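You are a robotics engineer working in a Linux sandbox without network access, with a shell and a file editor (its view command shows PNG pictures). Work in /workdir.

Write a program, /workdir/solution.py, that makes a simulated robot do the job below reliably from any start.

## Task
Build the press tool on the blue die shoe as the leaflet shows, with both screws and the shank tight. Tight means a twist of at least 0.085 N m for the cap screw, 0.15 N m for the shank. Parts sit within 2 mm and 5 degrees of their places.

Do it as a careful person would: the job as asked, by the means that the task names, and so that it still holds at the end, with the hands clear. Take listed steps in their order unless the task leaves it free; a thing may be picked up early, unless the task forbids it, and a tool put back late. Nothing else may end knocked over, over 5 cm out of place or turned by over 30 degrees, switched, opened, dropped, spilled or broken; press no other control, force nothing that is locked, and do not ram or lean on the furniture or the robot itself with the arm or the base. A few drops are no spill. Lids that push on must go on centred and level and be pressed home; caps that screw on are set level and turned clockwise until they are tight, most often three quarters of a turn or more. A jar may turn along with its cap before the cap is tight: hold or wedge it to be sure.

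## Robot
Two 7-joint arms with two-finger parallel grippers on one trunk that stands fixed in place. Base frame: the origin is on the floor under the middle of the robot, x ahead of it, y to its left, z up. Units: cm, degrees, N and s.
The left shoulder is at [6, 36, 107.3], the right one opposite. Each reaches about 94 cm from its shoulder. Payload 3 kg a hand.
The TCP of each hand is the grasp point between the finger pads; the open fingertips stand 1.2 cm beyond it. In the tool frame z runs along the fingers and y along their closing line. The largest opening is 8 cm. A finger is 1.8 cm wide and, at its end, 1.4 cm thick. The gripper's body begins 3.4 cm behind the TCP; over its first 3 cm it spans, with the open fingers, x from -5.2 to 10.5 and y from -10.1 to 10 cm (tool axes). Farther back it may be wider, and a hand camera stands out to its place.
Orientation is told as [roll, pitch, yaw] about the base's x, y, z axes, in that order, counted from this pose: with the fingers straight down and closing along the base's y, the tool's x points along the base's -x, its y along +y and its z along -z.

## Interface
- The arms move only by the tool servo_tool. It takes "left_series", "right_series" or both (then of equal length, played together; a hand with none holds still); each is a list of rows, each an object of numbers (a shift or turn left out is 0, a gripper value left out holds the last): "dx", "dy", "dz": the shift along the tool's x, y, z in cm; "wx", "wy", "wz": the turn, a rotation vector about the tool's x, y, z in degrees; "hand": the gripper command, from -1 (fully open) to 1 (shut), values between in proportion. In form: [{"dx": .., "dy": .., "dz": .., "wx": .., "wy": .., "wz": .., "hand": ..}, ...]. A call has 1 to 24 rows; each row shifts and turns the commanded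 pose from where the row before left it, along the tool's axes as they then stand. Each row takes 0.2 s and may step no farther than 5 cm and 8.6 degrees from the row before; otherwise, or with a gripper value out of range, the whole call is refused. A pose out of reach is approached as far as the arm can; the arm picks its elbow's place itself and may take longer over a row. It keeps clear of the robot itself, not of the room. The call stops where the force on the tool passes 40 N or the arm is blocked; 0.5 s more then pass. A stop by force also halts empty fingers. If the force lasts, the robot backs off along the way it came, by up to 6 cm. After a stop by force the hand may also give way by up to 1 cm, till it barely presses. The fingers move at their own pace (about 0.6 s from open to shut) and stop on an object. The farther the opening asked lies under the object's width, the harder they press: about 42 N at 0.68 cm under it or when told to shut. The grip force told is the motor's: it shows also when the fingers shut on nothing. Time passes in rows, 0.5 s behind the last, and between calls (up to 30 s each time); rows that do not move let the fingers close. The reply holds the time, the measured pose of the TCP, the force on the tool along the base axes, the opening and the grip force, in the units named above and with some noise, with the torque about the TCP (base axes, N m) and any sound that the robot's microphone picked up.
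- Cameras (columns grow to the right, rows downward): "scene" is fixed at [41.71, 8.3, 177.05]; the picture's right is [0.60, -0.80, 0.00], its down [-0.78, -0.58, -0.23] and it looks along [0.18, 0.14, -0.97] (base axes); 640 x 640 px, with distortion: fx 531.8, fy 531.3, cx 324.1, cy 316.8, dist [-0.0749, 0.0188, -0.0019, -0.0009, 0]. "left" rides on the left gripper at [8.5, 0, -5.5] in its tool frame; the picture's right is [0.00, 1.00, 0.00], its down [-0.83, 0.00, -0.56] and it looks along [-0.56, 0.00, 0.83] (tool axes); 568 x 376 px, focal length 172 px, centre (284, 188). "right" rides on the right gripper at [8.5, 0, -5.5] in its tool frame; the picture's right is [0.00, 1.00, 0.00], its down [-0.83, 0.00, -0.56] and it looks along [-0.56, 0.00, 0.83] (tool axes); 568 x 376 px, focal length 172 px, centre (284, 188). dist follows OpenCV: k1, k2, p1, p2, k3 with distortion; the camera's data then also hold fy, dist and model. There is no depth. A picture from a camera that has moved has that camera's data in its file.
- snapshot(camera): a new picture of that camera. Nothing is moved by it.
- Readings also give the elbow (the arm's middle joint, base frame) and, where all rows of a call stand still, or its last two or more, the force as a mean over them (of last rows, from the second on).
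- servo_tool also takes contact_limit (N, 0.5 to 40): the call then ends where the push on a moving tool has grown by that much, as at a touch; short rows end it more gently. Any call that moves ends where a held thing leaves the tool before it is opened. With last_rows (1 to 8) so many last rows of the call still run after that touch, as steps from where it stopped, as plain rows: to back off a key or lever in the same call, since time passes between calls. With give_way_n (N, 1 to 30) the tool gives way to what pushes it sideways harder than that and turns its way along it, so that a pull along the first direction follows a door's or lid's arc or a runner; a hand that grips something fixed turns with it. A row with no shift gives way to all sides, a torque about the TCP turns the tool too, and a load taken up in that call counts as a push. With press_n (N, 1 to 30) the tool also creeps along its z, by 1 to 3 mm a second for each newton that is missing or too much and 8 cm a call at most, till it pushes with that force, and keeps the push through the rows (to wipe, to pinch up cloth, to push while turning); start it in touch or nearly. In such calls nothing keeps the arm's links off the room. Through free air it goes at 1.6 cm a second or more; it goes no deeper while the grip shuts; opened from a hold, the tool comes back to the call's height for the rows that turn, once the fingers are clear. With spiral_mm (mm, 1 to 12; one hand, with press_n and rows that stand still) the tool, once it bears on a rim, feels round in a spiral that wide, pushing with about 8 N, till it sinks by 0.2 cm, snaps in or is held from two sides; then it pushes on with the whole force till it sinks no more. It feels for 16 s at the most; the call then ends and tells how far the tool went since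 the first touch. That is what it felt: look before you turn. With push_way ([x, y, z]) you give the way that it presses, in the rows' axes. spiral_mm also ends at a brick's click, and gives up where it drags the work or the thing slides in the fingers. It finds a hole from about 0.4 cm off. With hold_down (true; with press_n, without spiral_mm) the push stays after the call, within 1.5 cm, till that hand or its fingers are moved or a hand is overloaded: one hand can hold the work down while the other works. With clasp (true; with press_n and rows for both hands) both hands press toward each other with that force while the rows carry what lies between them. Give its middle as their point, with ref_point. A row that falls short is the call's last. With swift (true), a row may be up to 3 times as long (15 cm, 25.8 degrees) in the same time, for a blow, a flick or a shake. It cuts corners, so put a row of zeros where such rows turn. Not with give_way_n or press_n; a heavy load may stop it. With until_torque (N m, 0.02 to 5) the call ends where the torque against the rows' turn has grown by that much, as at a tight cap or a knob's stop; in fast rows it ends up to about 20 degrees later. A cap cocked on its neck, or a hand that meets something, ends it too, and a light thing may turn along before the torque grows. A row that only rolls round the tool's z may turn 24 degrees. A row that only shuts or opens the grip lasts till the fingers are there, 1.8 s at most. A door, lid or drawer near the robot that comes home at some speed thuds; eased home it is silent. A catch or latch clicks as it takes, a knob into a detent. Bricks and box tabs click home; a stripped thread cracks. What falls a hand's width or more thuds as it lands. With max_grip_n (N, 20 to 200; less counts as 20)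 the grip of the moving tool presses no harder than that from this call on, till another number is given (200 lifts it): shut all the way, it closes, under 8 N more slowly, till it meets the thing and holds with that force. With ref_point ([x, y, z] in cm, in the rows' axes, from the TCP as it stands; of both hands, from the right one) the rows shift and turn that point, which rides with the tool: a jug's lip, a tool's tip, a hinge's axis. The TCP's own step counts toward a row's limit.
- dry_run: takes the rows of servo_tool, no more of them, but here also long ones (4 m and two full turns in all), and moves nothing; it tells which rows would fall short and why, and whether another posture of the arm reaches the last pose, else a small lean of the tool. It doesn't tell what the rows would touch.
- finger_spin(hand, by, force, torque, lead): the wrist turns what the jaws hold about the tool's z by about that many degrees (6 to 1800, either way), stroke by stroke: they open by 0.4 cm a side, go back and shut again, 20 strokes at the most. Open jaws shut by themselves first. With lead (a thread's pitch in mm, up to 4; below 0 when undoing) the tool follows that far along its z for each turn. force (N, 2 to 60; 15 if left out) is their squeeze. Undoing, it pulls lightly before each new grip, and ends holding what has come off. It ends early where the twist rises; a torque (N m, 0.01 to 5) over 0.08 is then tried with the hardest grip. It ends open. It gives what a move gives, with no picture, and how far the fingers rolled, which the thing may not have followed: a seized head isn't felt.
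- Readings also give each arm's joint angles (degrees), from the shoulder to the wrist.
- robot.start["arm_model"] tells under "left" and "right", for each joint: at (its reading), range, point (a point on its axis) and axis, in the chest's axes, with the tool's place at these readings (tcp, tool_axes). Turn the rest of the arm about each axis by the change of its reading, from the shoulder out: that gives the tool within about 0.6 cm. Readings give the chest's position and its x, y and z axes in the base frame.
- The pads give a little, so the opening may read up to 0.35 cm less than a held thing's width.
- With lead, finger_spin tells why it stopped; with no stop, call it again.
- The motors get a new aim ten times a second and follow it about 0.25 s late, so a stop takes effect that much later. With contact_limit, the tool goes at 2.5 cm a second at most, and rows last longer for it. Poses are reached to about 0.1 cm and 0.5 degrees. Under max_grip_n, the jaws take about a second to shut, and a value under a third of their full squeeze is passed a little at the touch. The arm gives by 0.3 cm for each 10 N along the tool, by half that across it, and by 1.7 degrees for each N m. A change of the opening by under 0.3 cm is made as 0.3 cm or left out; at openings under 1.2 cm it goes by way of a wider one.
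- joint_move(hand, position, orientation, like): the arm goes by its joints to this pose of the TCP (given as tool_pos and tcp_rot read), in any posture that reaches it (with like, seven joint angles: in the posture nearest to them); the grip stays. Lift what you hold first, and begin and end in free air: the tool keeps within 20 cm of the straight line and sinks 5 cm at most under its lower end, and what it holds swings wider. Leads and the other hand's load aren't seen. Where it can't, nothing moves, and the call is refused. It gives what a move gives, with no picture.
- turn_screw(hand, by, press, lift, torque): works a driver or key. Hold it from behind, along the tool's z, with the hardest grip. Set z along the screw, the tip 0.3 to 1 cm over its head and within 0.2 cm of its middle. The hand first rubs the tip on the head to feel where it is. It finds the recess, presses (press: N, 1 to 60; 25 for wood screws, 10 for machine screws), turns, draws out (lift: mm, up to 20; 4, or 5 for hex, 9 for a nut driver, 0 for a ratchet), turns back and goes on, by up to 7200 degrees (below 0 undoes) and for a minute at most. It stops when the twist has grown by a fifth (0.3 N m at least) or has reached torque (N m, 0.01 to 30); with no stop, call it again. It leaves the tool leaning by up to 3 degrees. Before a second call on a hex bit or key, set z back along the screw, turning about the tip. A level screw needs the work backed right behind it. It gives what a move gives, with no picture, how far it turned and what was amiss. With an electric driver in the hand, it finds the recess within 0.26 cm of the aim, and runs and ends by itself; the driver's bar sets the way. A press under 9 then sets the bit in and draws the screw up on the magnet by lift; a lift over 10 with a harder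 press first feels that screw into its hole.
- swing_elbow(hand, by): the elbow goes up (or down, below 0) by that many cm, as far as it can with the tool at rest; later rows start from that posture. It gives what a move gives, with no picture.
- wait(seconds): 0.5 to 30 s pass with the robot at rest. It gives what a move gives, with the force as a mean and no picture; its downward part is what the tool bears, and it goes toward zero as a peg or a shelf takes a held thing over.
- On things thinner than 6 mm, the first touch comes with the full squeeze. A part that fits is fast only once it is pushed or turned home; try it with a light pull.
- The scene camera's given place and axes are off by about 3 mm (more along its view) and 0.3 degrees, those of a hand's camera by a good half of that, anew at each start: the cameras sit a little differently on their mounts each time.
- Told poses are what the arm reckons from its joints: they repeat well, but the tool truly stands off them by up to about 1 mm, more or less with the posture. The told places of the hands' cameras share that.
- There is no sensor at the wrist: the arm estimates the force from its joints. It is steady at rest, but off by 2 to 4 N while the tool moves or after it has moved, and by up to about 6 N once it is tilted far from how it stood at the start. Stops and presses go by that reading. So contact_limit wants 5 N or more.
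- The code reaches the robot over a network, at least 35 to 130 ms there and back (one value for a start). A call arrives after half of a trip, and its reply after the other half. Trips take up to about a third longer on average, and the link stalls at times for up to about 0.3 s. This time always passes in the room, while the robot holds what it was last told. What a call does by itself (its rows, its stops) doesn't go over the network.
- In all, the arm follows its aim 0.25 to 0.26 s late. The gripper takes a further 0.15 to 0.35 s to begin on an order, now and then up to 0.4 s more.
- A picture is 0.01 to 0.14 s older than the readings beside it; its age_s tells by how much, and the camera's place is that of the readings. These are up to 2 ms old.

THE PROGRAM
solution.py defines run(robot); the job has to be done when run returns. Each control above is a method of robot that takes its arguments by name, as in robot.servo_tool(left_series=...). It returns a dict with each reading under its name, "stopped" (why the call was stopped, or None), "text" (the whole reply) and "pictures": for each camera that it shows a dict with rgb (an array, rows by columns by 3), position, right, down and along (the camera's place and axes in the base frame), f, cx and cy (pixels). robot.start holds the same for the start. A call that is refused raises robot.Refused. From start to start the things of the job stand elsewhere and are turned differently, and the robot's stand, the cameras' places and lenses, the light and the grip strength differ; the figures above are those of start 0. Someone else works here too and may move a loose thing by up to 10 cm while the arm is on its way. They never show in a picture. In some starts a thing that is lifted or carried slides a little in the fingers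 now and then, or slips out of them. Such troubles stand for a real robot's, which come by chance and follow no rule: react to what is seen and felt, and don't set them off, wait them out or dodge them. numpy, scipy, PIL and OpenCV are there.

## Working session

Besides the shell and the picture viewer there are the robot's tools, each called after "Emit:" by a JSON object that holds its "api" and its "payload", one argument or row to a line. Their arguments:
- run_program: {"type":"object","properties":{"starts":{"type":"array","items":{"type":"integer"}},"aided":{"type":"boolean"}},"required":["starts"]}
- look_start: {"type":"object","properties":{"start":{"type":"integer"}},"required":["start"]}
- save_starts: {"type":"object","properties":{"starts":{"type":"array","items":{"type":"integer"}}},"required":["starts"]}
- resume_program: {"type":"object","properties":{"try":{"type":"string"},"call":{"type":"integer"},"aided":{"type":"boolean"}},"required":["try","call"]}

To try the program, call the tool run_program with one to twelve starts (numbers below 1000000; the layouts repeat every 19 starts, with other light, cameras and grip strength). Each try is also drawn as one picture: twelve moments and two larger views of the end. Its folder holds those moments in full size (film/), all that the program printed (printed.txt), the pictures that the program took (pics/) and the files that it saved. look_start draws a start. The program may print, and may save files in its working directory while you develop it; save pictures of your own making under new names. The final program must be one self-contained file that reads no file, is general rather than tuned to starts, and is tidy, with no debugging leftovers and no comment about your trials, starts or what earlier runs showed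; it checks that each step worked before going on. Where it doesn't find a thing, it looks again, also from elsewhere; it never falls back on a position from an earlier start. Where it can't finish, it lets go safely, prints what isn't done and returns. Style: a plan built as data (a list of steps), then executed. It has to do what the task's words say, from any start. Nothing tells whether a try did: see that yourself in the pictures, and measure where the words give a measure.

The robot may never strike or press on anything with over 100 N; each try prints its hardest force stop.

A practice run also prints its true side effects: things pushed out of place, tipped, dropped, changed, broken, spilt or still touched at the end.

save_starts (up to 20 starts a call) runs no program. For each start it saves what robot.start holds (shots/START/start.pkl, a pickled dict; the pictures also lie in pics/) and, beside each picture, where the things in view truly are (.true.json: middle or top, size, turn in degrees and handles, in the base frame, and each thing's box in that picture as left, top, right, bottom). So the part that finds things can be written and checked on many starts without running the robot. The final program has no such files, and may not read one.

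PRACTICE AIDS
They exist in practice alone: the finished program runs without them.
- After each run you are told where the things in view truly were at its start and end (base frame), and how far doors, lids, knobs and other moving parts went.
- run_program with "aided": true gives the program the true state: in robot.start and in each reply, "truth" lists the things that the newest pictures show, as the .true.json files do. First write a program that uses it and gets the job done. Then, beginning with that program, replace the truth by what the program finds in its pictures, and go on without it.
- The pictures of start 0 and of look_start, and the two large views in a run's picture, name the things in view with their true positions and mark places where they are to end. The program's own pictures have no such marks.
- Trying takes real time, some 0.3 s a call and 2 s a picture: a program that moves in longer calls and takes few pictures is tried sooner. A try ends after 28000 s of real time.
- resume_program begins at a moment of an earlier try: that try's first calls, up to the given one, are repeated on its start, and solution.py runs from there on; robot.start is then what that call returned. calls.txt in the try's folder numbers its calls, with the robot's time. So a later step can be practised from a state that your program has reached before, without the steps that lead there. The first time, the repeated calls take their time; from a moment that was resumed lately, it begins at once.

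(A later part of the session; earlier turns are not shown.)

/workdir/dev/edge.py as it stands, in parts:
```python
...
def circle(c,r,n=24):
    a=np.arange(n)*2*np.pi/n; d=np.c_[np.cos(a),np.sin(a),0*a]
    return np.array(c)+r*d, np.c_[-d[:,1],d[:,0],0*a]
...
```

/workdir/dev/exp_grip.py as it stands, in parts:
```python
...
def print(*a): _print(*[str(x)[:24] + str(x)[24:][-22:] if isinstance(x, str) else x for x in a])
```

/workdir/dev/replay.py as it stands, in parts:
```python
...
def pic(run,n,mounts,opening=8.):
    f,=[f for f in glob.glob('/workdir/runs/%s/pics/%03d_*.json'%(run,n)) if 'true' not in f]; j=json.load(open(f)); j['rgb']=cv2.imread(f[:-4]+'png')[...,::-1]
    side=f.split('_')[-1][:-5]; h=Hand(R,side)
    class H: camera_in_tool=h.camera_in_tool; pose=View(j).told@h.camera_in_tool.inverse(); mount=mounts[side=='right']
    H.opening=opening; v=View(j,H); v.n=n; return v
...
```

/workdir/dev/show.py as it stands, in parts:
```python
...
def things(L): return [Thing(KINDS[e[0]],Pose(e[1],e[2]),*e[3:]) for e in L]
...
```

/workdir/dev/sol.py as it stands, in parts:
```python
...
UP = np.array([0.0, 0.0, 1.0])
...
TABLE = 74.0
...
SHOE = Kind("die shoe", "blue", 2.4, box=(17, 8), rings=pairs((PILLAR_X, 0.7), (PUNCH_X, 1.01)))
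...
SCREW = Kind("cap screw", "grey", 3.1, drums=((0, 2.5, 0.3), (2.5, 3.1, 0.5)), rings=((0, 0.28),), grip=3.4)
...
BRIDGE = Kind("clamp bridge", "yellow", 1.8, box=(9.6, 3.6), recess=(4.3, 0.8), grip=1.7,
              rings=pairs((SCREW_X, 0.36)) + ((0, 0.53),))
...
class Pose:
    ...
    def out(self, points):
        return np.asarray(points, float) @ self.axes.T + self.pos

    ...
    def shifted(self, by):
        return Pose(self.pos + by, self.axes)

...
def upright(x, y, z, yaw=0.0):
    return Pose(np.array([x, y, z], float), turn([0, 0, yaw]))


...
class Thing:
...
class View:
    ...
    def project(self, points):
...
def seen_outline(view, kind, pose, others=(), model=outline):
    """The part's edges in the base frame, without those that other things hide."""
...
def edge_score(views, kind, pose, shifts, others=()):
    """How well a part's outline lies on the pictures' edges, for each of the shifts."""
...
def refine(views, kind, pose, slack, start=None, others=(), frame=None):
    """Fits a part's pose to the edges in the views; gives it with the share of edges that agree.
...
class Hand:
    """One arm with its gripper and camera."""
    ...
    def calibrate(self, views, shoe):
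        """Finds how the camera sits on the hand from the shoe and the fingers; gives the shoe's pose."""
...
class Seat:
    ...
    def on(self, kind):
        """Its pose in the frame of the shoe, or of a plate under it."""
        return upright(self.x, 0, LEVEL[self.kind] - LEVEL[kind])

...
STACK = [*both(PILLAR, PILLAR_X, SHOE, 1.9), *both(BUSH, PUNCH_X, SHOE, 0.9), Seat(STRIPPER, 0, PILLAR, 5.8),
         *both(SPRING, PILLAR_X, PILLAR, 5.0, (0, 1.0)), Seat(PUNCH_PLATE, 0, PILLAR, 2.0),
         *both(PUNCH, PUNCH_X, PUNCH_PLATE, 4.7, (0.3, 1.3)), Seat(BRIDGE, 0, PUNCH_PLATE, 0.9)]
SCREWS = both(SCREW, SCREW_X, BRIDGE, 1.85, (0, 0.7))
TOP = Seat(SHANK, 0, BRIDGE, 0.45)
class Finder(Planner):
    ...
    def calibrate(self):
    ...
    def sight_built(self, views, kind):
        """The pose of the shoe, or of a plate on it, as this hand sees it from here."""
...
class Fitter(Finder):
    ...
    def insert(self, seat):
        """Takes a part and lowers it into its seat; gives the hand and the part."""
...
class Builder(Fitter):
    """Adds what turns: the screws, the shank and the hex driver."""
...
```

Emit:
{"api": "run_program", "payload": {
  "starts": [129,130,131,132,133,135,136,137,138,139]
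}}

```text
start 129: the program ran to its end; ended at 1495 s after 878 calls; force stops 0; side effects: none; picture: runs/038_start129/film.png
truly, at the start (base frame, cm): guide pillar middle [51.0, 23.5, 79.3], turned -89.0 degrees; die bush middle [77.0, -2.9, 75.1], turned 8.0 degrees; die spring middle [76.1, 13.7, 75.5], turned -78.0 degrees; punch middle [51.1, 19.0, 77.3], turned -89.0 degrees; guide pillar middle [46.2, 23.4, 79.3], turned -89.0 degrees; die bush middle [73.1, 3.8, 75.1], turned 91.0 degrees; die spring middle [61.0, 3.8, 75.5], turned 106.0 degrees; punch middle [46.3, 18.9, 77.3], turned -89.0 degrees; stripper plate middle [47.6, -30.2, 75.8], turned -82.0 degrees; punch plate middle [54.7, -29.2, 76.0], turned -82.0 degrees; clamp bridge middle [61.8, -28.2, 76.3], turned -82.0 degrees; cap screw middle [51.2, 15.0, 76.7], turned -89.0 degrees; cap screw middle [46.4, 14.9, 76.7], turned -89.0 degrees; shank middle [48.9, 10.0, 77.6], turned -89.0 degrees; white tool block middle [48.8, 16.0, 75.3], turned -89.0 degrees; hex driver middle [57.9, -42.5, 80.9], turned -82.0 degrees
truly, at the end (base frame, cm): guide pillar middle [56.0, -1.8, 79.0], turned -124.0 degrees; die spring middle [56.0, -14.2, 80.0], turned -113.0 degrees; guide pillar middle [56.0, -14.2, 79.0], turned -124.0 degrees; die spring middle [56.0, -1.8, 80.0], turned 102.0 degrees; stripper plate middle [56.0, -8.0, 78.1], turned -89.0 degrees; punch plate middle [56.0, -8.0, 82.1], turned -90.0 degrees; clamp bridge middle [56.0, -8.0, 83.6], turned -90.0 degrees; cap screw middle [56.0, -4.3, 83.6], turned -147.0 degrees; cap screw middle [56.0, -11.7, 83.6], turned -154.0 degrees; shank middle [56.0, -8.0, 85.6], turned -107.0 degrees; hex driver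 middle [57.8, -42.3, 80.9], turned -82.0 degrees; new wheel middle [55.0, 57.0, 75.6], turned -90.0 degrees; driver stand middle [58.1, -42.3, 76.0], turned -82.0 degrees; wooden rest middle [54.7, -29.2, 74.7], turned -82.0 degrees
tighten the left cap screw: the hex driver is not in the fingers
The press tool is built.

start 130: the program ran to its end; ended at 1527 s after 871 calls; force stops 0; side effects: none; picture: runs/038_start130/film.png
truly, at the start (base frame, cm): guide pillar middle [66.2, 32.6, 79.3], turned -93.0 degrees; die bush middle [80.7, 8.7, 75.1], turned -176.0 degrees; die spring middle [82.4, 13.4, 75.5], turned 145.0 degrees; punch middle [66.0, 28.1, 77.3], turned -93.0 degrees; guide pillar middle [61.4, 32.8, 79.3], turned -93.0 degrees; die bush middle [57.0, 10.6, 75.1], turned -156.0 degrees; die spring middle [74.3, 30.4, 75.5], turned 111.0 degrees; punch middle [61.2, 28.3, 77.3], turned -93.0 degrees; stripper plate middle [61.7, -21.8, 75.8], turned -77.0 degrees; punch plate middle [68.7, -20.2, 76.0], turned -77.0 degrees; clamp bridge middle [75.7, -18.7, 76.3], turned -77.0 degrees; cap screw middle [65.8, 24.1, 76.7], turned -93.0 degrees; cap screw middle [61.0, 24.3, 76.7], turned -93.0 degrees; shank middle [63.2, 19.2, 77.6], turned -93.0 degrees; white tool block middle [63.4, 25.2, 75.3], turned -93.0 degrees; wooden rest middle [68.7, -20.2, 74.7], turned -77.0 degrees
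truly, at the end (base frame, cm): guide pillar middle [71.1, -4.2, 79.0], turned -124.0 degrees; die bush middle [71.0, 0.5, 76.6], turned 9.0 degrees; die spring middle [71.0, -4.2, 80.0], turned 85.0 degrees; punch middle [71.0, 3.4, 80.7], turned -107.0 degrees; guide pillar middle [71.0, 8.2, 79.0], turned -101.0 degrees; die bush middle [71.0, 3.5, 76.6], turned -166.0 degrees; die spring middle [71.0, 8.2, 80.0], turned 71.0 degrees; punch middle [71.1, 0.5, 80.7], turned -107.0 degrees; stripper plate middle [71.0, 2.0, 78.1], turned -89.0 degrees; punch plate middle [71.0, 2.0, 82.1], turned -90.0 degrees; clamp bridge middle [71.0, 2.0, 83.6], turned -90.0 degrees; cap screw middle [71.0, 5.7, 83.6], turned -147.0 degrees; cap screw middle [71.0, -1.7, 83.6], turned -153.0 degrees; shank middle [71.0, 2.0, 85.6], turned -97.0 degrees; wooden rest middle [68.7, -20.2, 74.7], turned -77.0 degrees; hex driver middle [87.8, -28.1, 80.9], turned -82.0 degrees
put in the clamp bridge: the clamp bridge does not go in
The press tool is built.

start 131: the program ran to its end; ended at 1466 s after 833 calls; force stops 0; side effects: none; picture: runs/038_start131/film.png
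truly, at the start (base frame, cm): guide pillar middle [60.4, 40.9, 79.3], turned -100.0 degrees; die bush middle [64.4, 11.9, 75.1], turned -177.0 degrees; die spring middle [63.8, 3.1, 75.5], turned -15.0 degrees; punch middle [59.6, 36.4, 77.3], turned -100.0 degrees; guide pillar middle [55.7, 41.7, 79.3], turned -100.0 degrees; die bush middle [68.6, 6.6, 75.1], turned 154.0 degrees; die spring middle [43.2, 19.2, 75.5], turned -35.0 degrees; punch middle [54.9, 37.3, 77.3], turned -100.0 degrees; stripper plate middle [46.1, -13.7, 75.8], turned -102.0 degrees; punch plate middle [53.1, -15.2, 76.0], turned -102.0 degrees; clamp bridge middle [60.2, -16.7, 76.3], turned -102.0 degrees; cap screw middle [58.9, 32.5, 76.7], turned -100.0 degrees; cap screw middle [54.2, 33.4, 76.7], turned -100.0 degrees; shank middle [55.7, 28.0, 77.6], turned -100.0 degrees; wooden rest middle [53.1, -15.2, 74.7], turned -102.0 degrees; hex driver middle [73.6, -21.5, 80.9], turned -81.0 degrees
truly, at the end (base frame, cm): guide pillar middle [56.0, 13.2, 79.0], turned -124.0 degrees; die spring middle [56.0, 0.8, 80.0], turned -76.0 degrees; guide pillar middle [56.0, 0.8, 79.0], turned -146.0 degrees; die spring middle [56.0, 13.2, 80.0], turned -34.0 degrees; stripper plate middle [56.0, 7.0, 78.1], turned -89.0 degrees; punch plate middle [56.0, 7.0, 82.1], turned -90.0 degrees; clamp bridge middle [56.0, 7.0, 83.6], turned -90.0 degrees; cap screw middle [56.0, 10.7, 83.6], turned -159.0 degrees; cap screw middle [56.0, 3.3, 83.6], turned -171.0 degrees; shank middle [56.0, 7.0, 85.6], turned -127.0 degrees; hex driver middle [73.8, -21.6, 80.9], turned -81.0 degrees; driver stand middle [73.8, -21.3, 76.0], turned -81.0 degrees; wooden rest middle [53.1, -15.2, 74.7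], turned -102.0 degrees; white tool block middle [56.7, 33.9, 75.3], turned -100.0 degrees
The press tool is built.

start 132: the program ran to its end; ended at 1423 s after 853 calls; force stops 0; side effects: none; picture: runs/038_start132/film.png
truly, at the start (base frame, cm): guide pillar middle [64.2, 24.8, 79.3], turned -101.0 degrees; die bush middle [79.3, 5.0, 75.1], turned -60.0 degrees; die spring middle [82.3, -9.5, 75.5], turned 44.0 degrees; punch middle [63.3, 20.3, 77.3], turned -101.0 degrees; guide pillar middle [59.5, 25.7, 79.3], turned -101.0 degrees; die bush middle [78.0, 23.2, 75.1], turned -120.0 degrees; die spring middle [77.8, -2.8, 75.5], turned -82.0 degrees; punch middle [58.6, 21.2, 77.3], turned -101.0 degrees; stripper plate middle [59.7, -34.5, 75.8], turned -86.0 degrees; punch plate middle [66.9, -34.0, 76.0], turned -86.0 degrees; clamp bridge middle [74.1, -33.5, 76.3], turned -86.0 degrees; cap screw middle [62.6, 16.4, 76.7], turned -101.0 degrees; cap screw middle [57.9, 17.3, 76.7], turned -101.0 degrees; shank middle [59.3, 12.0, 77.6], turned -101.0 degrees; wooden rest middle [66.9, -34.0, 74.7], turned -86.0 degrees; hex driver middle [83.7, -28.5, 80.9], turned -84.0 degrees
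truly, at the end (base frame, cm): guide pillar middle [71.0, -14.2, 79.0], turned -79.0 degrees; die spring middle [71.0, -14.1, 80.0], turned -24.0 degrees; guide pillar middle [70.9, -1.8, 79.0], turned -123.0 degrees; die spring middle [70.9, -1.7, 80.0], turned -23.0 degrees; stripper plate middle [71.0, -8.0, 78.1], turned -89.0 degrees; punch plate middle [70.9, -7.9, 82.1], turned -90.0 degrees; clamp bridge middle [70.9, -8.0, 83.6], turned -90.0 degrees; cap screw middle [70.9, -4.2, 83.6], turned -154.0 degrees; cap screw middle [70.9, -11.6, 83.6], turned -159.0 degrees; shank middle [70.9, -8.0, 85.6], turned -107.0 degrees; new wheel middle [70.0, 57.0, 75.6], turned -90.0 degrees; wooden rest middle [66.9, -34.0, 74.7], turned -86.0 degrees; hex driver middle [83.9, -28.6, 80.9], turned -83.0 degrees; driver stand middle [83.9, -28.4, 76.0], turned -84.0 degrees
The press tool is built.

start 133: the program ran to its end; ended at 1504 s after 900 calls; force stops 0; side effects: none; picture: runs/038_start133/film.png
truly, at the start (base frame, cm): guide pillar middle [57.5, 43.9, 79.3], turned -85.0 degrees; die bush middle [51.7, 11.9, 75.1], turned 88.0 degrees; die spring middle [82.4, 13.4, 75.5], turned 114.0 degrees; punch middle [57.8, 39.4, 77.3], turned -85.0 degrees; guide pillar middle [52.7, 43.5, 79.3], turned -85.0 degrees; die bush middle [60.2, 19.7, 75.1], turned 7.0 degrees; die spring middle [74.3, 20.2, 75.5], turned 88.0 degrees; punch middle [53.0, 39.0, 77.3], turned -85.0 degrees; stripper plate middle [53.4, -15.1, 75.8], turned -91.0 degrees; punch plate middle [60.6, -15.2, 76.0], turned -91.0 degrees; clamp bridge middle [67.8, -15.3, 76.3], turned -91.0 degrees; cap screw middle [58.1, 35.4, 76.7], turned -85.0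 degrees; cap screw middle [53.3, 35.0, 76.7], turned -85.0 degrees; shank middle [56.1, 30.2, 77.6], turned -85.0 degrees; white tool block middle [55.7, 36.2, 75.3], turned -85.0 degrees; new wheel middle [65.0, 72.0, 75.6], turned -90.0 degrees
truly, at the end (base frame, cm): guide pillar middle [66.0, 0.8, 79.0], turned -123.0 degrees; die spring middle [66.0, 0.8, 80.0], turned 52.0 degrees; guide pillar middle [66.0, 13.2, 79.0], turned -124.0 degrees; die spring middle [66.1, 13.2, 80.0], turned 98.0 degrees; stripper plate middle [66.0, 7.0, 78.1], turned -90.0 degrees; punch plate middle [66.1, 7.0, 82.1], turned -90.0 degrees; clamp bridge middle [66.0, 7.0, 83.6], turned -90.0 degrees; cap screw middle [66.1, 10.7, 83.6], turned -153.0 degrees; cap screw middle [66.1, 3.3, 83.6], turned -148.0 degrees; shank middle [66.0, 7.0, 85.6], turned -98.0 degrees; hex driver middle [81.3, -21.1, 80.9], turned -95.0 degrees; wooden rest middle [60.6, -15.2, 74.7], turned -91.0 degrees; new wheel middle [65.0, 72.0, 75.6], turned -90.0 degrees; white tool block middle [55.7, 36.2, 75.3], turned -85.0 degrees; driver stand middle [81.2, -21.3, 76.0], turned -95.0 degrees
put in the left die bush: the die bush is no longer where it was
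The press tool is built.

start 135: the program ran to its end; ended at 1517 s after 881 calls; force stops 0; side effects: none; picture: runs/038_start135/film.png
truly, at the start (base frame, cm): guide pillar middle [73.9, 20.8, 79.3], turned -84.0 degrees; die bush middle [82.3, 20.9, 75.1], turned -146.0 degrees; die spring middle [84.7, -5.3, 75.5], turned -151.0 degrees; punch middle [74.4, 16.4, 77.3], turned -84.0 degrees; guide pillar middle [69.2, 20.3, 79.3], turned -84.0 degrees; die bush middle [62.9, -7.8, 75.1], turned -120.0 degrees; die spring middle [84.7, -20.7, 75.5], turned 178.0 degrees; punch middle [69.6, 15.8, 77.3], turned -84.0 degrees; stripper plate middle [59.1, -36.8, 75.8], turned -84.0 degrees; punch plate middle [66.3, -36.0, 76.0], turned -84.0 degrees; clamp bridge middle [73.5, -35.3, 76.3], turned -84.0 degrees; cap screw middle [74.8, 12.4, 76.7], turned -84.0 degrees; cap screw middle [70.1, 11.9, 76.7], turned -84.0 degrees; shank middle [73.0, 7.2, 77.6], turned -84.0 degrees; wooden rest middle [66.3, -36.0, 74.7], turned -84.0 degrees; hex driver middle [84.8, -43.1, 80.9], turned -53.0 degrees
truly, at the end (base frame, cm): guide pillar middle [70.9, -6.8, 79.0], turned -124.0 degrees; die spring middle [71.0, -6.7, 80.0], turned 101.0 degrees; guide pillar middle [71.0, -19.2, 79.0], turned -79.0 degrees; die spring middle [71.0, -19.2, 80.0], turned -151.0 degrees; stripper plate middle [71.0, -13.0, 78.1], turned -89.0 degrees; punch plate middle [71.0, -12.9, 82.1], turned -90.0 degrees; clamp bridge middle [71.0, -13.0, 83.6], turned -90.0 degrees; cap screw middle [70.9, -9.2, 83.6], turned -136.0 degrees; cap screw middle [71.0, -16.6, 83.6], turned -153.0 degrees; shank middle [71.0, -13.0, 85.6], turned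 -77.0 degrees; new wheel middle [70.0, 52.0, 75.6], turned -90.0 degrees; hex driver middle [84.8, -42.8, 80.9], turned -54.0 degrees; wooden rest middle [66.3, -36.0, 74.7], turned -84.0 degrees; driver stand middle [84.8, -42.9, 76.0], turned -53.0 degrees
The press tool is built.

start 136: the program ran to its end; ended at 1403 s after 834 calls; force stops 0; side effects: none; picture: runs/038_start136/film.png
truly, at the start (base frame, cm): guide pillar middle [57.2, 28.9, 79.3], turned -118.0 degrees; die bush middle [64.7, 47.9, 75.1], turned -113.0 degrees; die spring middle [73.3, 8.1, 75.5], turned 178.0 degrees; punch middle [55.0, 24.9, 77.3], turned -118.0 degrees; guide pillar middle [52.9, 31.2, 79.3], turned -118.0 degrees; die bush middle [72.1, 21.9, 75.1], turned -126.0 degrees; die spring middle [73.1, -4.6, 75.5], turned -126.0 degrees; punch middle [50.8, 27.2, 77.3], turned -118.0 degrees; stripper plate middle [48.8, -25.3, 75.8], turned -68.0 degrees; punch plate middle [55.4, -22.6, 76.0], turned -68.0 degrees; clamp bridge middle [62.1, -19.9, 76.3], turned -68.0 degrees; cap screw middle [53.1, 21.4, 76.7], turned -118.0 degrees; cap screw middle [48.9, 23.7, 76.7], turned -118.0 degrees; shank middle [48.6, 18.2, 77.6], turned -118.0 degrees; white tool block middle [51.5, 23.4, 75.3], turned -118.0 degrees; hex driver middle [76.5, -19.8, 80.9], turned -80.0 degrees
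truly, at the end (base frame, cm): guide pillar middle [61.1, -4.2, 79.0], turned -146.0 degrees; die bush middle [61.0, 0.5, 76.6], turned 158.0 degrees; die spring middle [61.0, 8.2, 80.0], turned 147.0 degrees; punch middle [61.1, 3.5, 80.7], turned -144.0 degrees; guide pillar middle [61.0, 8.2, 79.0], turned -146.0 degrees; die bush middle [61.0, 3.5, 76.6], turned -146.0 degrees; die spring middle [61.0, -4.2, 80.0], turned -96.0 degrees; punch middle [61.1, 0.5, 80.7], turned -145.0 degrees; stripper plate middle [61.0, 2.0, 78.1], turned -89.0 degrees; punch plate middle [61.1, 2.0, 82.1], turned -90.0 degrees; clamp bridge middle [61.0, 2.0, 83.6], turned -90.0 degrees; cap screw middle [61.1, 5.7, 83.6], turned -164.0 degrees; cap screw middle [61.1, -1.7, 83.6], turned -170.0 degrees; shank middle [61.0, 2.0, 85.6], turned -127.0 degrees; hex driver middle [76.5, -19.7, 80.9], turned -80.0 degrees; wooden rest middle [55.4, -22.6, 74.7], turned -68.0 degrees
The press tool is built.

start 137: the program ran to its end; ended at 2386 s after 1451 calls; force stops 0; side effects: none; picture: runs/038_start137/film.png
truly, at the start (base frame, cm): guide pillar middle [56.9, 23.2, 79.3], turned -80.0 degrees; die bush middle [77.5, 27.1, 75.1], turned -74.0 degrees; die spring middle [48.8, -8.2, 75.5], turned 117.0 degrees; punch middle [57.6, 18.8, 77.3], turned -80.0 degrees; guide pillar middle [52.1, 22.4, 79.3], turned -80.0 degrees; die bush middle [53.6, -15.6, 75.1], turned 5.0 degrees; die spring middle [68.9, 15.6, 75.5], turned -125.0 degrees; punch middle [52.9, 18.0, 77.3], turned -80.0 degrees; stripper plate middle [56.1, -33.9, 75.8], turned -80.0 degrees; punch plate middle [63.2, -32.7, 76.0], turned -80.0 degrees; clamp bridge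 middle [70.3, -31.5, 76.3], turned -80.0 degrees; cap screw middle [58.3, 14.9, 76.7], turned -80.0 degrees; cap screw middle [53.5, 14.1, 76.7], turned -80.0 degrees; shank middle [56.7, 9.5, 77.6], turned -80.0 degrees; white tool block middle [55.7, 15.4, 75.3], turned -80.0 degrees; wooden rest middle [63.2, -32.7, 74.7], turned -80.0 degrees
truly, at the end (base frame, cm): guide pillar middle [65.9, -6.8, 79.0], turned -124.0 degrees; die spring middle [66.0, -6.8, 80.0], turned 125.0 degrees; guide pillar middle [66.0, -19.2, 79.0], turned -124.0 degrees; die spring middle [66.0, -19.2, 80.0], turned -110.0 degrees; stripper plate middle [66.0, -13.1, 78.1], turned -89.0 degrees; punch plate middle [66.0, -13.0, 82.1], turned -90.0 degrees; clamp bridge middle [66.0, -13.0, 83.6], turned -90.0 degrees; cap screw middle [66.0, -9.3, 83.6], turned -147.0 degrees; cap screw middle [66.0, -16.7, 83.6], turned -148.0 degrees; shank middle [66.0, -13.0, 85.6], turned -87.0 degrees; hex driver middle [73.3, -46.9, 80.9], turned -77.0 degrees; new wheel middle [65.0, 52.0, 75.6], turned -90.0 degrees; driver stand middle [73.3, -47.0, 76.0], turned -76.0 degrees; wooden rest middle [63.2, -32.7, 74.7], turned -80.0 degrees
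put in the right die spring: the die spring is no longer where it was
put in the left cap screw: the cap screw is not seen in its place
put in the right cap screw: the cap screw is not seen in its place
put in the right cap screw: the cap screw is not seen in its place
put in the right cap screw: the cap screw is not seen in its place
put in the right cap screw: the cap screw is not seen in its place
put in the right cap screw: the cap screw is not seen in its place
put in the right cap screw: the cap screw is not seen in its place
The press tool is built.

start 138: the program ran to its end; ended at 2047 s after 1296 calls; force stops 0; side effects: none; picture: runs/038_start138/film.png
truly, at the start (base frame, cm): guide pillar middle [65.5, 29.1, 79.3], turned -103.0 degrees; die bush middle [61.5, 5.3, 75.1], turned -152.0 degrees; die spring middle [73.7, 21.7, 75.5], turned 176.0 degrees; punch middle [64.5, 24.7, 77.3], turned -103.0 degrees; guide pillar middle [60.8, 30.2, 79.3], turned -103.0 degrees; die bush middle [57.9, 0.0, 75.1], turned -81.0 degrees; die spring middle [88.5, 13.6, 75.5], turned 107.0 degrees; punch middle [59.8, 25.8, 77.3], turned -103.0 degrees; stripper plate middle [61.3, -13.4, 75.8], turned -116.0 degrees; punch plate middle [67.8, -16.6, 76.0], turned -116.0 degrees; clamp bridge middle [74.3, -19.7, 76.3], turned -116.0 degrees; cap screw middle [63.6, 20.8, 76.7], turned -103.0 degrees; cap screw middle [58.9, 21.9, 76.7], turned -103.0 degrees; shank middle [60.1, 16.5, 77.6], turned -103.0 degrees; wooden rest middle [67.8, -16.6, 74.7], turned -116.0 degrees; white tool block middle [61.5, 22.3, 75.3], turned -103.0 degrees
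truly, at the end (base frame, cm): guide pillar middle [71.0, 13.2, 79.0], turned -110.0 degrees; die bush middle [71.0, 5.5, 76.6], turned -163.0 degrees; die spring middle [73.7, 21.7, 75.5], turned 176.0 degrees; punch middle [64.5, 24.7, 77.3], turned -103.0 degrees; guide pillar middle [71.0, 0.8, 79.0], turned -119.0 degrees; die bush middle [71.0, 8.5, 76.6], turned 166.0 degrees; die spring middle [92.9, 12.4, 75.5], turned 61.0 degrees; punch middle [59.8, 25.8, 77.3], turned -103.0 degrees; stripper plate middle [71.0, 6.9, 78.1], turned -90.0 degrees; punch plate middle [67.8, -16.6, 76.0], turned -116.0 degrees; clamp bridge middle [74.3, -19.7, 76.3], turned -116.0 degrees; cap screw middle [63.6, 20.8, 76.7], turned -103.0 degrees; cap screw middle [58.9, 21.9, 76.7], turned -103.0 degrees; shank middle [60.1, 16.5, 77.6], turned -103.0 degrees; wooden rest middle [67.8, -16.6, 74.7], turned -116.0 degrees; hex driver middle [86.1, -22.2, 80.9], turned -82.0 degrees
fetch each far die spring: the left arm did not get there: stopped in row 6 (left hand): the held thing left the tool
put in the left die bush: the left arm did not get there: stopped in row 8 (left hand): the held thing left the tool
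put in the left die spring: the die spring cannot be reached where it is
put in the left die spring: the die spring cannot be reached where it is
put in the left die spring: the die spring cannot be reached where it is
put in the left die spring: the die spring cannot be reached where it is
put in the left die spring: the die spring cannot be reached where it is
put in the left die spring: the die spring cannot be reached where it is
put in the left die spring: the die spring cannot be reached where it is
put in the left die spring: the die spring cannot be reached where it is
put in the left die spring: the die spring cannot be reached where it is
put in the left die spring: the die spring cannot be reached where it is
put in the left die spring: the die spring cannot be reached where it is
put in the left die spring: the die spring cannot be reached where it is
put in the left die spring: the die spring cannot be reached where it is
put in the left die spring: the die spring cannot be reached where it is
put in the left die spring: the die spring cannot be reached where it is
Not done: put in the left die spring; put in the right die spring; put in the punch plate; put in the left punch; put in the right punch; put in the clamp bridge; put in the left cap screw; put in the right cap screw; line up the bridge; run down the left cap screw; run down the right cap screw; tighten the left cap screw; tighten the right cap screw; put the hex driver back; put in the shank; run down the shank; tighten the shank; square up the tool

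start 139: the program ran to its end; ended at 2004 s after 1242 calls; force stops 0; side effects: none; picture: runs/038_start139/film.png
truly, at the start (base frame, cm): guide pillar middle [54.3, 24.7, 79.3], turned -89.0 degrees; die bush middle [69.7, -3.1, 75.1], turned -24.0 degrees; die spring middle [55.5, 4.1, 75.5], turned -103.0 degrees; punch middle [54.4, 20.2, 77.3], turned -89.0 degrees; guide pillar middle [49.5, 24.6, 79.3], turned -89.0 degrees; die bush middle [72.3, -15.1, 75.1], turned 129.0 degrees; die spring middle [67.3, 24.3, 75.5], turned 25.0 degrees; punch middle [49.6, 20.1, 77.3], turned -89.0 degrees; stripper plate middle [48.2, -33.1, 75.8], turned -108.0 degrees; punch plate middle [55.1, -35.4, 76.0], turned -108.0 degrees; clamp bridge middle [61.9, -37.7, 76.3], turned -108.0 degrees; cap screw middle [54.5, 16.2, 76.7], turned -89.0 degrees; cap screw middle [49.7, 16.1, 76.7], turned -89.0 degrees; shank middle [52.2, 11.1, 77.6], turned -89.0 degrees; hex driver middle [74.8, -33.0, 80.9], turned -111.0 degrees; white tool block middle [52.0, 17.1, 75.3], turned -89.0 degrees
truly, at the end (base frame, cm): guide pillar middle [61.0, -6.8, 79.0], turned -146.0 degrees; die spring middle [61.0, -6.8, 80.0], turned -143.0 degrees; guide pillar middle [61.0, -19.2, 79.0], turned -124.0 degrees; die spring middle [61.0, -19.2, 80.0], turned 35.0 degrees; stripper plate middle [61.0, -13.0, 78.1], turned -90.0 degrees; punch plate middle [61.0, -13.0, 82.1], turned -90.0 degrees; clamp bridge middle [61.0, -13.1, 83.6], turned -90.0 degrees; cap screw middle [61.0, -9.3, 83.6], turned -141.0 degrees; cap screw middle [61.0, -16.7, 83.6], turned -141.0 degrees; shank middle [61.0, -13.1, 85.6], turned -108.0 degrees; wheel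 guard middle [65.0, 73.0, 85.6], turned -90.0 degrees; worn wheel middle [65.0, 73.0, 83.0], turned -90.0 degrees; new wheel middle [60.0, 52.0, 75.6], turned -90.0 degrees; hex driver middle [74.8, -33.2, 80.9], turned -111.0 degrees; wooden rest middle [55.1, -35.4, 74.7], turned -108.0 degrees; driver stand middle [75.0, -33.0, 76.0], turned -111.0 degrees
put in the left guide pillar: the left arm did not get there: stopped in row 4 (left hand): the held thing left the tool
put in the right die bush: the die bush does not go in
put in the right die bush: the die bush does not go in
put in the left die spring: the left arm did not get there: stopped in row 7 (left hand): the held thing left the tool
put in the right die spring: the die spring is no longer where it was
put in the right die spring: the die spring does not go in
put in the right die spring: the die spring does not go in
put in the right die spring: the die spring does not go in
put in the right die spring: the die spring does not go in
put in the right die spring: the die spring does not go in
put in the right die spring: the die spring does not go in
put in the right die spring: the die spring does not go in
put in the right die spring: the die spring does not go in
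put in the right die spring: the die spring is not seen in its place
The press tool is built.
```

```bash
cd /workdir; cat dev/pv.py; cat dev/replay.py; ls runs/038_start137/pics | wc -l; head -5 runs/038_start137/calls.txt | cut -c1-300
```

```text
# pv.py run list from to | pv.py run out cols scale crop|- n..  : pictures of a run without log
import json,glob,sys,cv2,numpy as np
F={int(f.split('/')[-1].split('_')[0]):f for f in glob.glob('/workdir/runs/%s/pics/*.json'%sys.argv[1]) if 'true' not in f}
if sys.argv[2]=='list':
    o=[]
    for n in sorted(F):
        if int(sys.argv[3])<=n<=int(sys.argv[4]):
            j=json.load(open(F[n])); p,a,d=(np.array(j[k]) for k in ('position','along','down')); z=.83*a-.56*d; x=-.56*a-.83*d
            o.append('%d%s:%d,%d,%d'%(n,F[n].split('_')[-1][0],*np.round(p-8.5*x+5.5*z)))
    print(' '.join(o))
else:
    cols,sc=int(sys.argv[3]),float(sys.argv[4]); I=[]
    for n in sys.argv[6:]:
        im=cv2.imread(F[int(n)][:-4]+'png')
        if sys.argv[5]!='-': x0,y0,x1,y1=map(int,sys.argv[5].split(',')); im=im[y0:y1,x0:x1]
        im=cv2.resize(im,None,fx=sc,fy=sc,interpolation=cv2.INTER_CUBIC); cv2.putText(im,n,(3,14),0,.5,(0,255,255)); I.append(im)
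    I+=[I[0]*0]*(-len(I)%cols); cv2.imwrite(sys.argv[2],np.vstack([np.hstack(I[i:i+cols]) for i in range(0,len(I),cols)]))
import sys,json,glob; sys.path.insert(0,'/workdir/dev')
from show import *
np.set_printoptions(precision=2,suppress=True,linewidth=200)
S=pickle.load(open('/workdir/shots/0/start.pkl','rb'))
class R: start=S
def pic(run,n,mounts,opening=8.):
    f,=[f for f in glob.glob('/workdir/runs/%s/pics/%03d_*.json'%(run,n)) if 'true' not in f]; j=json.load(open(f)); j['rgb']=cv2.imread(f[:-4]+'png')[...,::-1]
    side=f.split('_')[-1][:-5]; h=Hand(R,side)
    class H: camera_in_tool=h.camera_in_tool; pose=View(j).told@h.camera_in_tool.inverse(); mount=mounts[side=='right']
    H.opening=opening; v=View(j,H); v.n=n; return v
def bench(run,step):
    st=[s for s in load(run)['steps'] if s['name']==step][0]; b=Builder(R); b.things=things(st['things']); b.shoe=b.things[0]; b.mounts=st['mounts']; return b
636
1 1.2 s joint_move
2 3.2 s servo_tool
3 4.3 s wait
4 4.5 s snapshot
5 5.7 s joint_move
```

View /workdir/runs/038_start137/film.png

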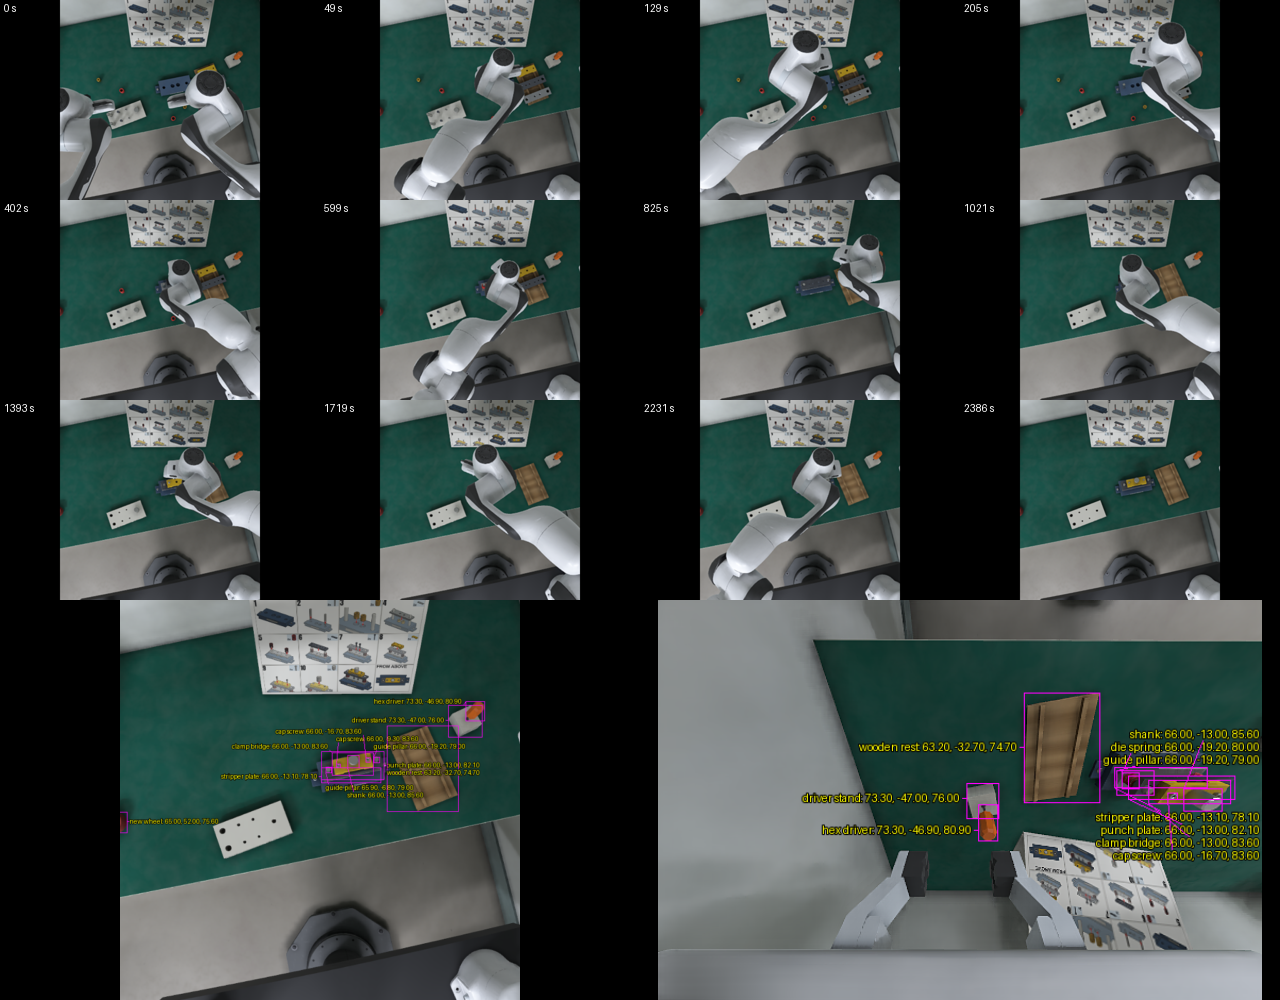

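```bash
cd /workdir && python3 dev/pv.py 038_start137 list 500 900
```

```text
505r:66,-14,92 508r:66,-14,92 519r:66,-14,87 522r:66,-14,87 527r:70,-32,85 531r:70,-32,85 534r:70,-32,85 537r:70,-32,79 544r:66,-13,88 547r:66,-13,88 565r:66,-13,87 568r:66,-13,87 573r:58,15,86 576r:58,15,82 579r:58,15,82 582r:58,15,81 590r:66,-9,90 593r:66,-9,91 604r:66,-9,89 607r:66,-9,89 610r:66,-9,89 613r:66,-9,89 617r:66,-9,90 620r:66,-9,90 623r:66,-9,90 627r:66,-9,89 630r:66,-9,89 634r:66,-9,93 637r:66,-9,88 640r:66,-9,88 643r:66,-9,88 650r:66,-9,90 653r:66,-9,90 665r:66,-9,89 668r:66,-9,89 672r:53,14,86 675r:53,14,82 678r:53,14,82 681r:53,14,81 688r:66,-17,90 691r:66,-17,90 703r:66,-17,89 706r:66,-17,89 709r:66,-17,89 712r:66,-17,89 716r:66,-17,90 719r:66,-17,90 722r:66,-17,90 725r:66,-17,89 728r:66,-17,89 732r:66,-17,94 736r:66,-17,88 739r:66,-17,88 742r:66,-17,88 749r:66,-17,90 752r:66,-17,90 763r:66,-17,89 766r:66,-17,89 769r:66,-17,89 772r:66,-17,89 777r:66,-17,90 780r:66,-17,90 783r:66,-17,90 786r:66,-17,89 789r:66,-17,89 792r:66,-17,89 796r:66,-17,90 799r:66,-17,90 802r:66,-17,90 805r:66,-17,89 808r:66,-17,89 812r:66,-17,93 815r:66,-17,88 818r:66,-17,89 821r:66,-17,88 829r:66,-17,90 832r:66,-17,90 843r:66,-17,89 846r:66,-17,89 849r:66,-17,89 852r:66,-17,89 856r:66,-17,90 859r:66,-17,90 862r:66,-17,90 865r:66,-17,89 869r:66,-17,89 873r:66,-17,93 876r:66,-17,88 879r:66,-17,88 882r:66,-17,88 889r:66,-17,90 892r:66,-17,90
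```

```bash
cd /workdir && python3 dev/pv.py 038_start137 /tmp/a.png 3 2 150,90,420,290 604 607 665 668 703 706
```

```text
(no output)
```

View /tmp/a.png

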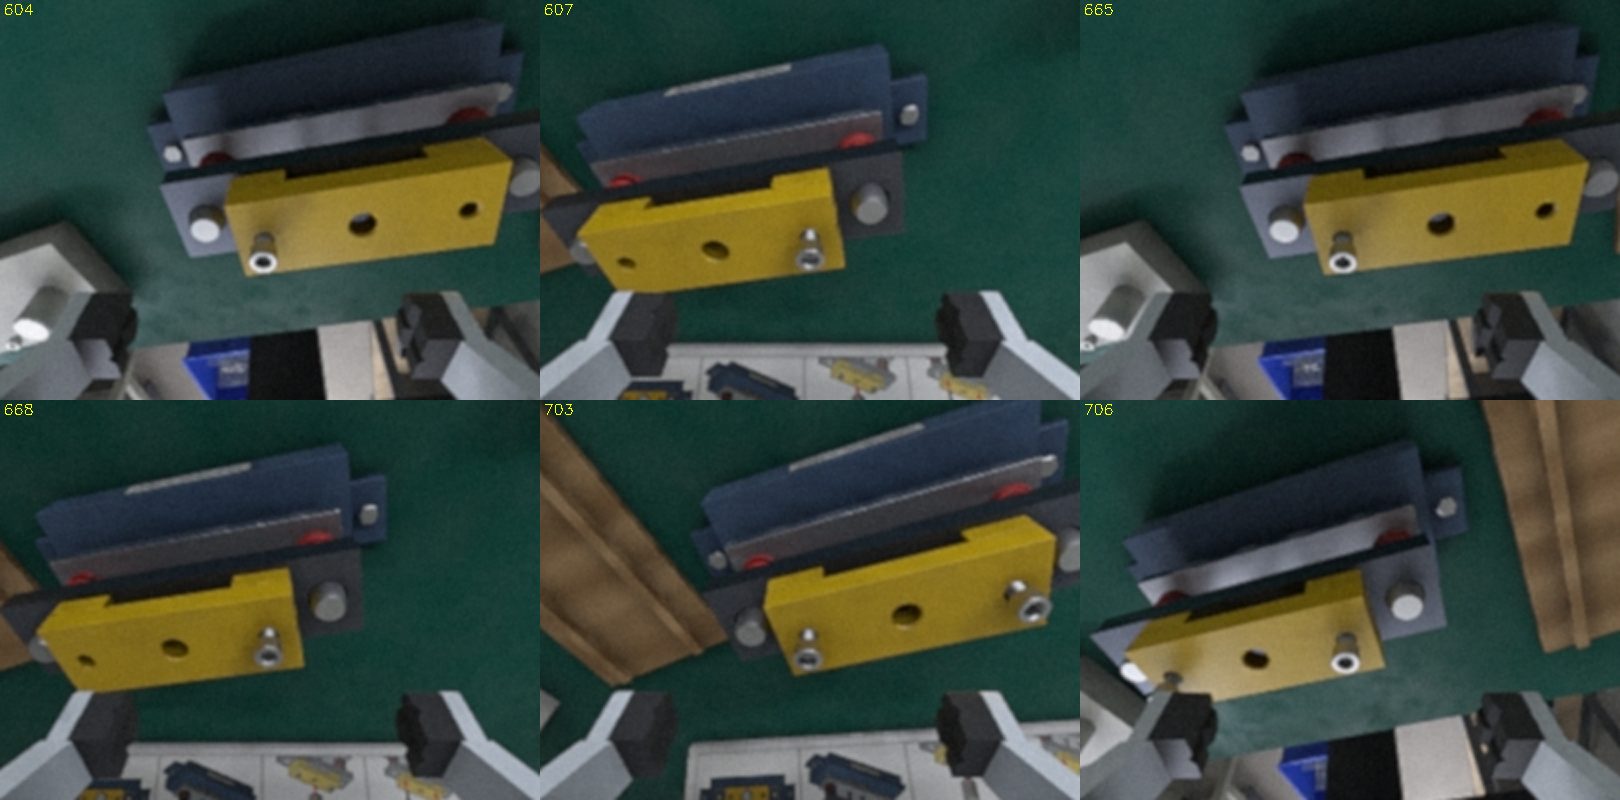

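```bash
cd /workdir && python3 dev/pv.py 038_start137 list 0 60; head -12 dev/show.py; cat > dev/renolog.py <<'E'
from replay import *
def calib(run,shoe,ns):
    mounts=[None,None]
    for side,n3 in zip(('right','left'),(ns[:3],ns[3:])):
        h=Hand(R,side); V=[pic(run,n,[np.zeros(6)]*2,o) for n,o in zip(n3,(8.,4.5,1.5))]
        p=h.calibrate(V,upright(*shoe,TABLE,-90)); mounts[side=='right']=h.mount
    return mounts,p
def stack(shoe,upto):
    T=[Thing(SHOE,shoe,True)]
    return T+[Thing(s.kind,shoe@s.on(SHOE),True) for s in (STACK+SCREWS+[TOP])[:upto]]
E
```

```text
0r:53,-15,106 4l:70,26,103 9l:54,26,103 13r:70,-22,103 16r:54,-22,103 17s:41,-1,172 23r:66,-13,88 27r:66,-13,86 31r:66,-13,84 39l:66,-13,89 43l:66,-13,86 47l:66,-13,84 52l:57,24,92 56l:57,23,87 59l:57,23,87
# show.py run out cols scale crop(l,t,r,b or -) [raw] n n n ...   : logged views with fits drawn
import sys, pickle, cv2, numpy as np
sys.path.insert(0,'/workdir/dev'); import sol
from sol import *
KINDS={k.name:k for k in vars(sol).values() if isinstance(k,Kind)}
def load(run): return pickle.load(open(f'/workdir/runs/{run}/log.pkl','rb'))
def things(L): return [Thing(KINDS[e[0]],Pose(e[1],e[2]),*e[3:]) for e in L]
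def view(d,n):
    e=d['views'][n]; rgb=cv2.imdecode(e['png'],1); ax=e['told'][1]
    v=View(dict(rgb=rgb,position=e['told'][0],right=ax[:,0],down=ax[:,1],along=ax[:,2],f=e['focal'][0],fy=e['focal'][1],cx=e['centre'][0]+.5,cy=e['centre'][1]+.5,dist=e['dist']))
    v.camera=Pose(*e['cam']); v.free=cv2.imdecode(e['free'],0); v.tool=e['tool'] and Pose(*e['tool']); v.opening=e['opening']; v.truth=e['truth']; v.n=n
    return v
```

```bash
cd /workdir && sed -n 12,40p dev/show.py; cat > /tmp/t1.py <<'E'
import sys; sys.path.insert(0,'/workdir/dev')
from renolog import *
run='038_start137'; mounts,shoe=calib(run,(66,-13),[23,27,31,39,43,47]); print(mounts,shoe.pos)
ims=[]
for ns,k in (((604,607),0),((610,613),0),((627,630),0),((665,668),0),((703,706),1),((709,712),1),((763,766),1),((843,846),1)):
    b=Builder(R); b.things=stack(shoe,11+k); b.shoe=b.things[0]; seat=SCREWS[k]; kind=SCREW
    views=[pic(run,n,mounts) for n in ns]; others=b.things
    place=b.sight_built(views,BRIDGE)@seat.on(BRIDGE)
    shifts = np.array(list(product((-0.08, 0, 0.08), (-0.08, 0, 0.08), np.arange(0, 1.0, 0.1))))
    scores = edge_score(views, kind, place, shifts, others) - 0.05 * shifts[:, 2]
    pose, support = refine(views, kind, place, (0.03, 0.03, 0.3, 0, 0, 0), place.shifted(shifts[scores.argmax()]), others, place)
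    print(ns,place.pos,shifts[scores.argmax()],scores.max().round(2),pose.pos-place.pos,round(support,2), 'at0', refine(views, kind, place, (0.03, 0.03, 0.3, 0, 0, 0), place, others, place)[1], scores.reshape(9,10).max(0))
    if ns[0] in (604,703):
      for v in views:
        P,T=seen_outline(v,kind,pose,others); c=v.project(pose.out(2.5*UP)).round().astype(int); S=10
        im=cv2.resize(v.rgb[c[1]-20:c[1]+20,c[0]-20:c[0]+20,::-1].astype(np.uint8),None,fx=S,fy=S,interpolation=cv2.INTER_CUBIC)
        for p in v.project(P): cv2.circle(im,tuple(((p-c+20+.5)*S).astype(int).tolist()),2,(0,0,255),-1)
        ims.append(im)
cv2.imwrite('/tmp/a.png',np.hstack(ims))
E
python3 /tmp/t1.py
```

```text
    return v
if __name__=='__main__':
    run,out,cols,sc,crop=sys.argv[1:6]; ns=sys.argv[6:]; raw=ns[0]=='raw'; ns=ns[raw:]; cols=int(cols); sc=float(sc)
    D={}; ims=[]
    for n in ns:
        r,n=(n.split(':') if ':' in n else (run,n)); n=int(n); d=D.setdefault(r,None) or load(r); D[r]=d
        v=view(d,n); l,t,rr,b=(0,0,v.rgb.shape[1],v.rgb.shape[0]) if crop=='-' else map(int,crop.split(','))
        im=cv2.resize(v.rgb[t:b,l:rr].astype(np.uint8),None,fx=sc,fy=sc,interpolation=cv2.INTER_CUBIC)
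        for f in d['fits']:
            if n==f['n'][-1] and not raw and f['kind'] in KINDS:
                p,_=seen_outline(v,KINDS[f['kind']],Pose(*f['pose']),things(f.get('others',[])))
                if len(p):
                  for q,s in zip(v.project(p),v.shows(p)):
                    cv2.circle(im,tuple(np.round(((q+.5-[l,t])*sc-.5)*16).astype(int).tolist()),16,(255,0,255) if s else (0,200,255),-1,cv2.LINE_AA,4)
        cv2.putText(im,f'{r[-8:]} {n}',(3,14),0,.5,(255,255,0)); ims.append(im)
    h=max(i.shape[0] for i in ims); w=max(i.shape[1] for i in ims); M=np.zeros((h*((len(ims)+cols-1)//cols),w*cols,3),np.uint8)
    for j,im in enumerate(ims): M[j//cols*h:j//cols*h+im.shape[0],j%cols*w:j%cols*w+im.shape[1]]=im
    cv2.imwrite(out,M[...,::-1])
[array([-0.11, -0.07, -0.16,  0.25, -0.02,  0.1 ]), array([-0.04,  0.04, -0.17,  0.4 , -0.06, -0.03])] [ 66.01 -13.    74.  ]
(604, 607) [65.96 -9.12 82.65] [0.  0.  0.4] 0.66 [-0.   -0.02  0.4 ] 0.42 at0 0.5972222222222222 [0.65 0.65 0.64 0.64 0.66 0.61 0.55 0.48 0.42 0.36]
(610, 613) [65.97 -9.12 82.65] [0.  0.  0.4] 0.65 [-0.   -0.02  0.4 ] 0.47 at0 0.5833333333333334 [0.64 0.64 0.63 0.63 0.65 0.61 0.55 0.48 0.41 0.36]
(627, 630) [65.97 -9.11 82.65] [-0.08  0.    0.4 ] 0.64 [-0.   -0.03  0.37] 0.41 at0 0.5138888888888888 [0.63 0.64 0.64 0.63 0.64 0.6  0.54 0.46 0.39 0.33]
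(665, 668) [66.   -9.1  82.65] [0.08 0.   0.2 ] 0.64 [0.02 0.01 0.17] 0.66 at0 0.5833333333333334 [0.63 0.63 0.64 0.62 0.63 0.6  0.55 0.47 0.41 0.36]
(703, 706) [ 65.92 -16.5   82.65] [ 0.   -0.08  0.4 ] 0.63 [-0.01 -0.01  0.37] 0.38 at0 0.6944444444444444 [0.62 0.62 0.62 0.62 0.63 0.59 0.54 0.47 0.43 0.35]
(709, 712) [ 65.92 -16.51  82.65] [ 0.08 -0.08  0.3 ] 0.62 [ 0.   -0.01  0.22] 0.46 at0 0.625 [0.62 0.61 0.62 0.62 0.62 0.58 0.54 0.46 0.41 0.34]
(763, 766) [ 65.84 -16.68  82.65] [0.  0.  0.4] 0.65 [-0.01 -0.01  0.45] 0.42 at0 0.5277777777777778 [0.64 0.63 0.62 0.64 0.65 0.62 0.56 0.49 0.45 0.37]
(843, 846) [ 65.75 -16.68  82.65] [0.  0.  0.4] 0.66 [-0.01 -0.01  0.42] 0.51 at0 0.5416666666666666 [0.64 0.64 0.65 0.65 0.66 0.61 0.56 0.49 0.43 0.36]
```

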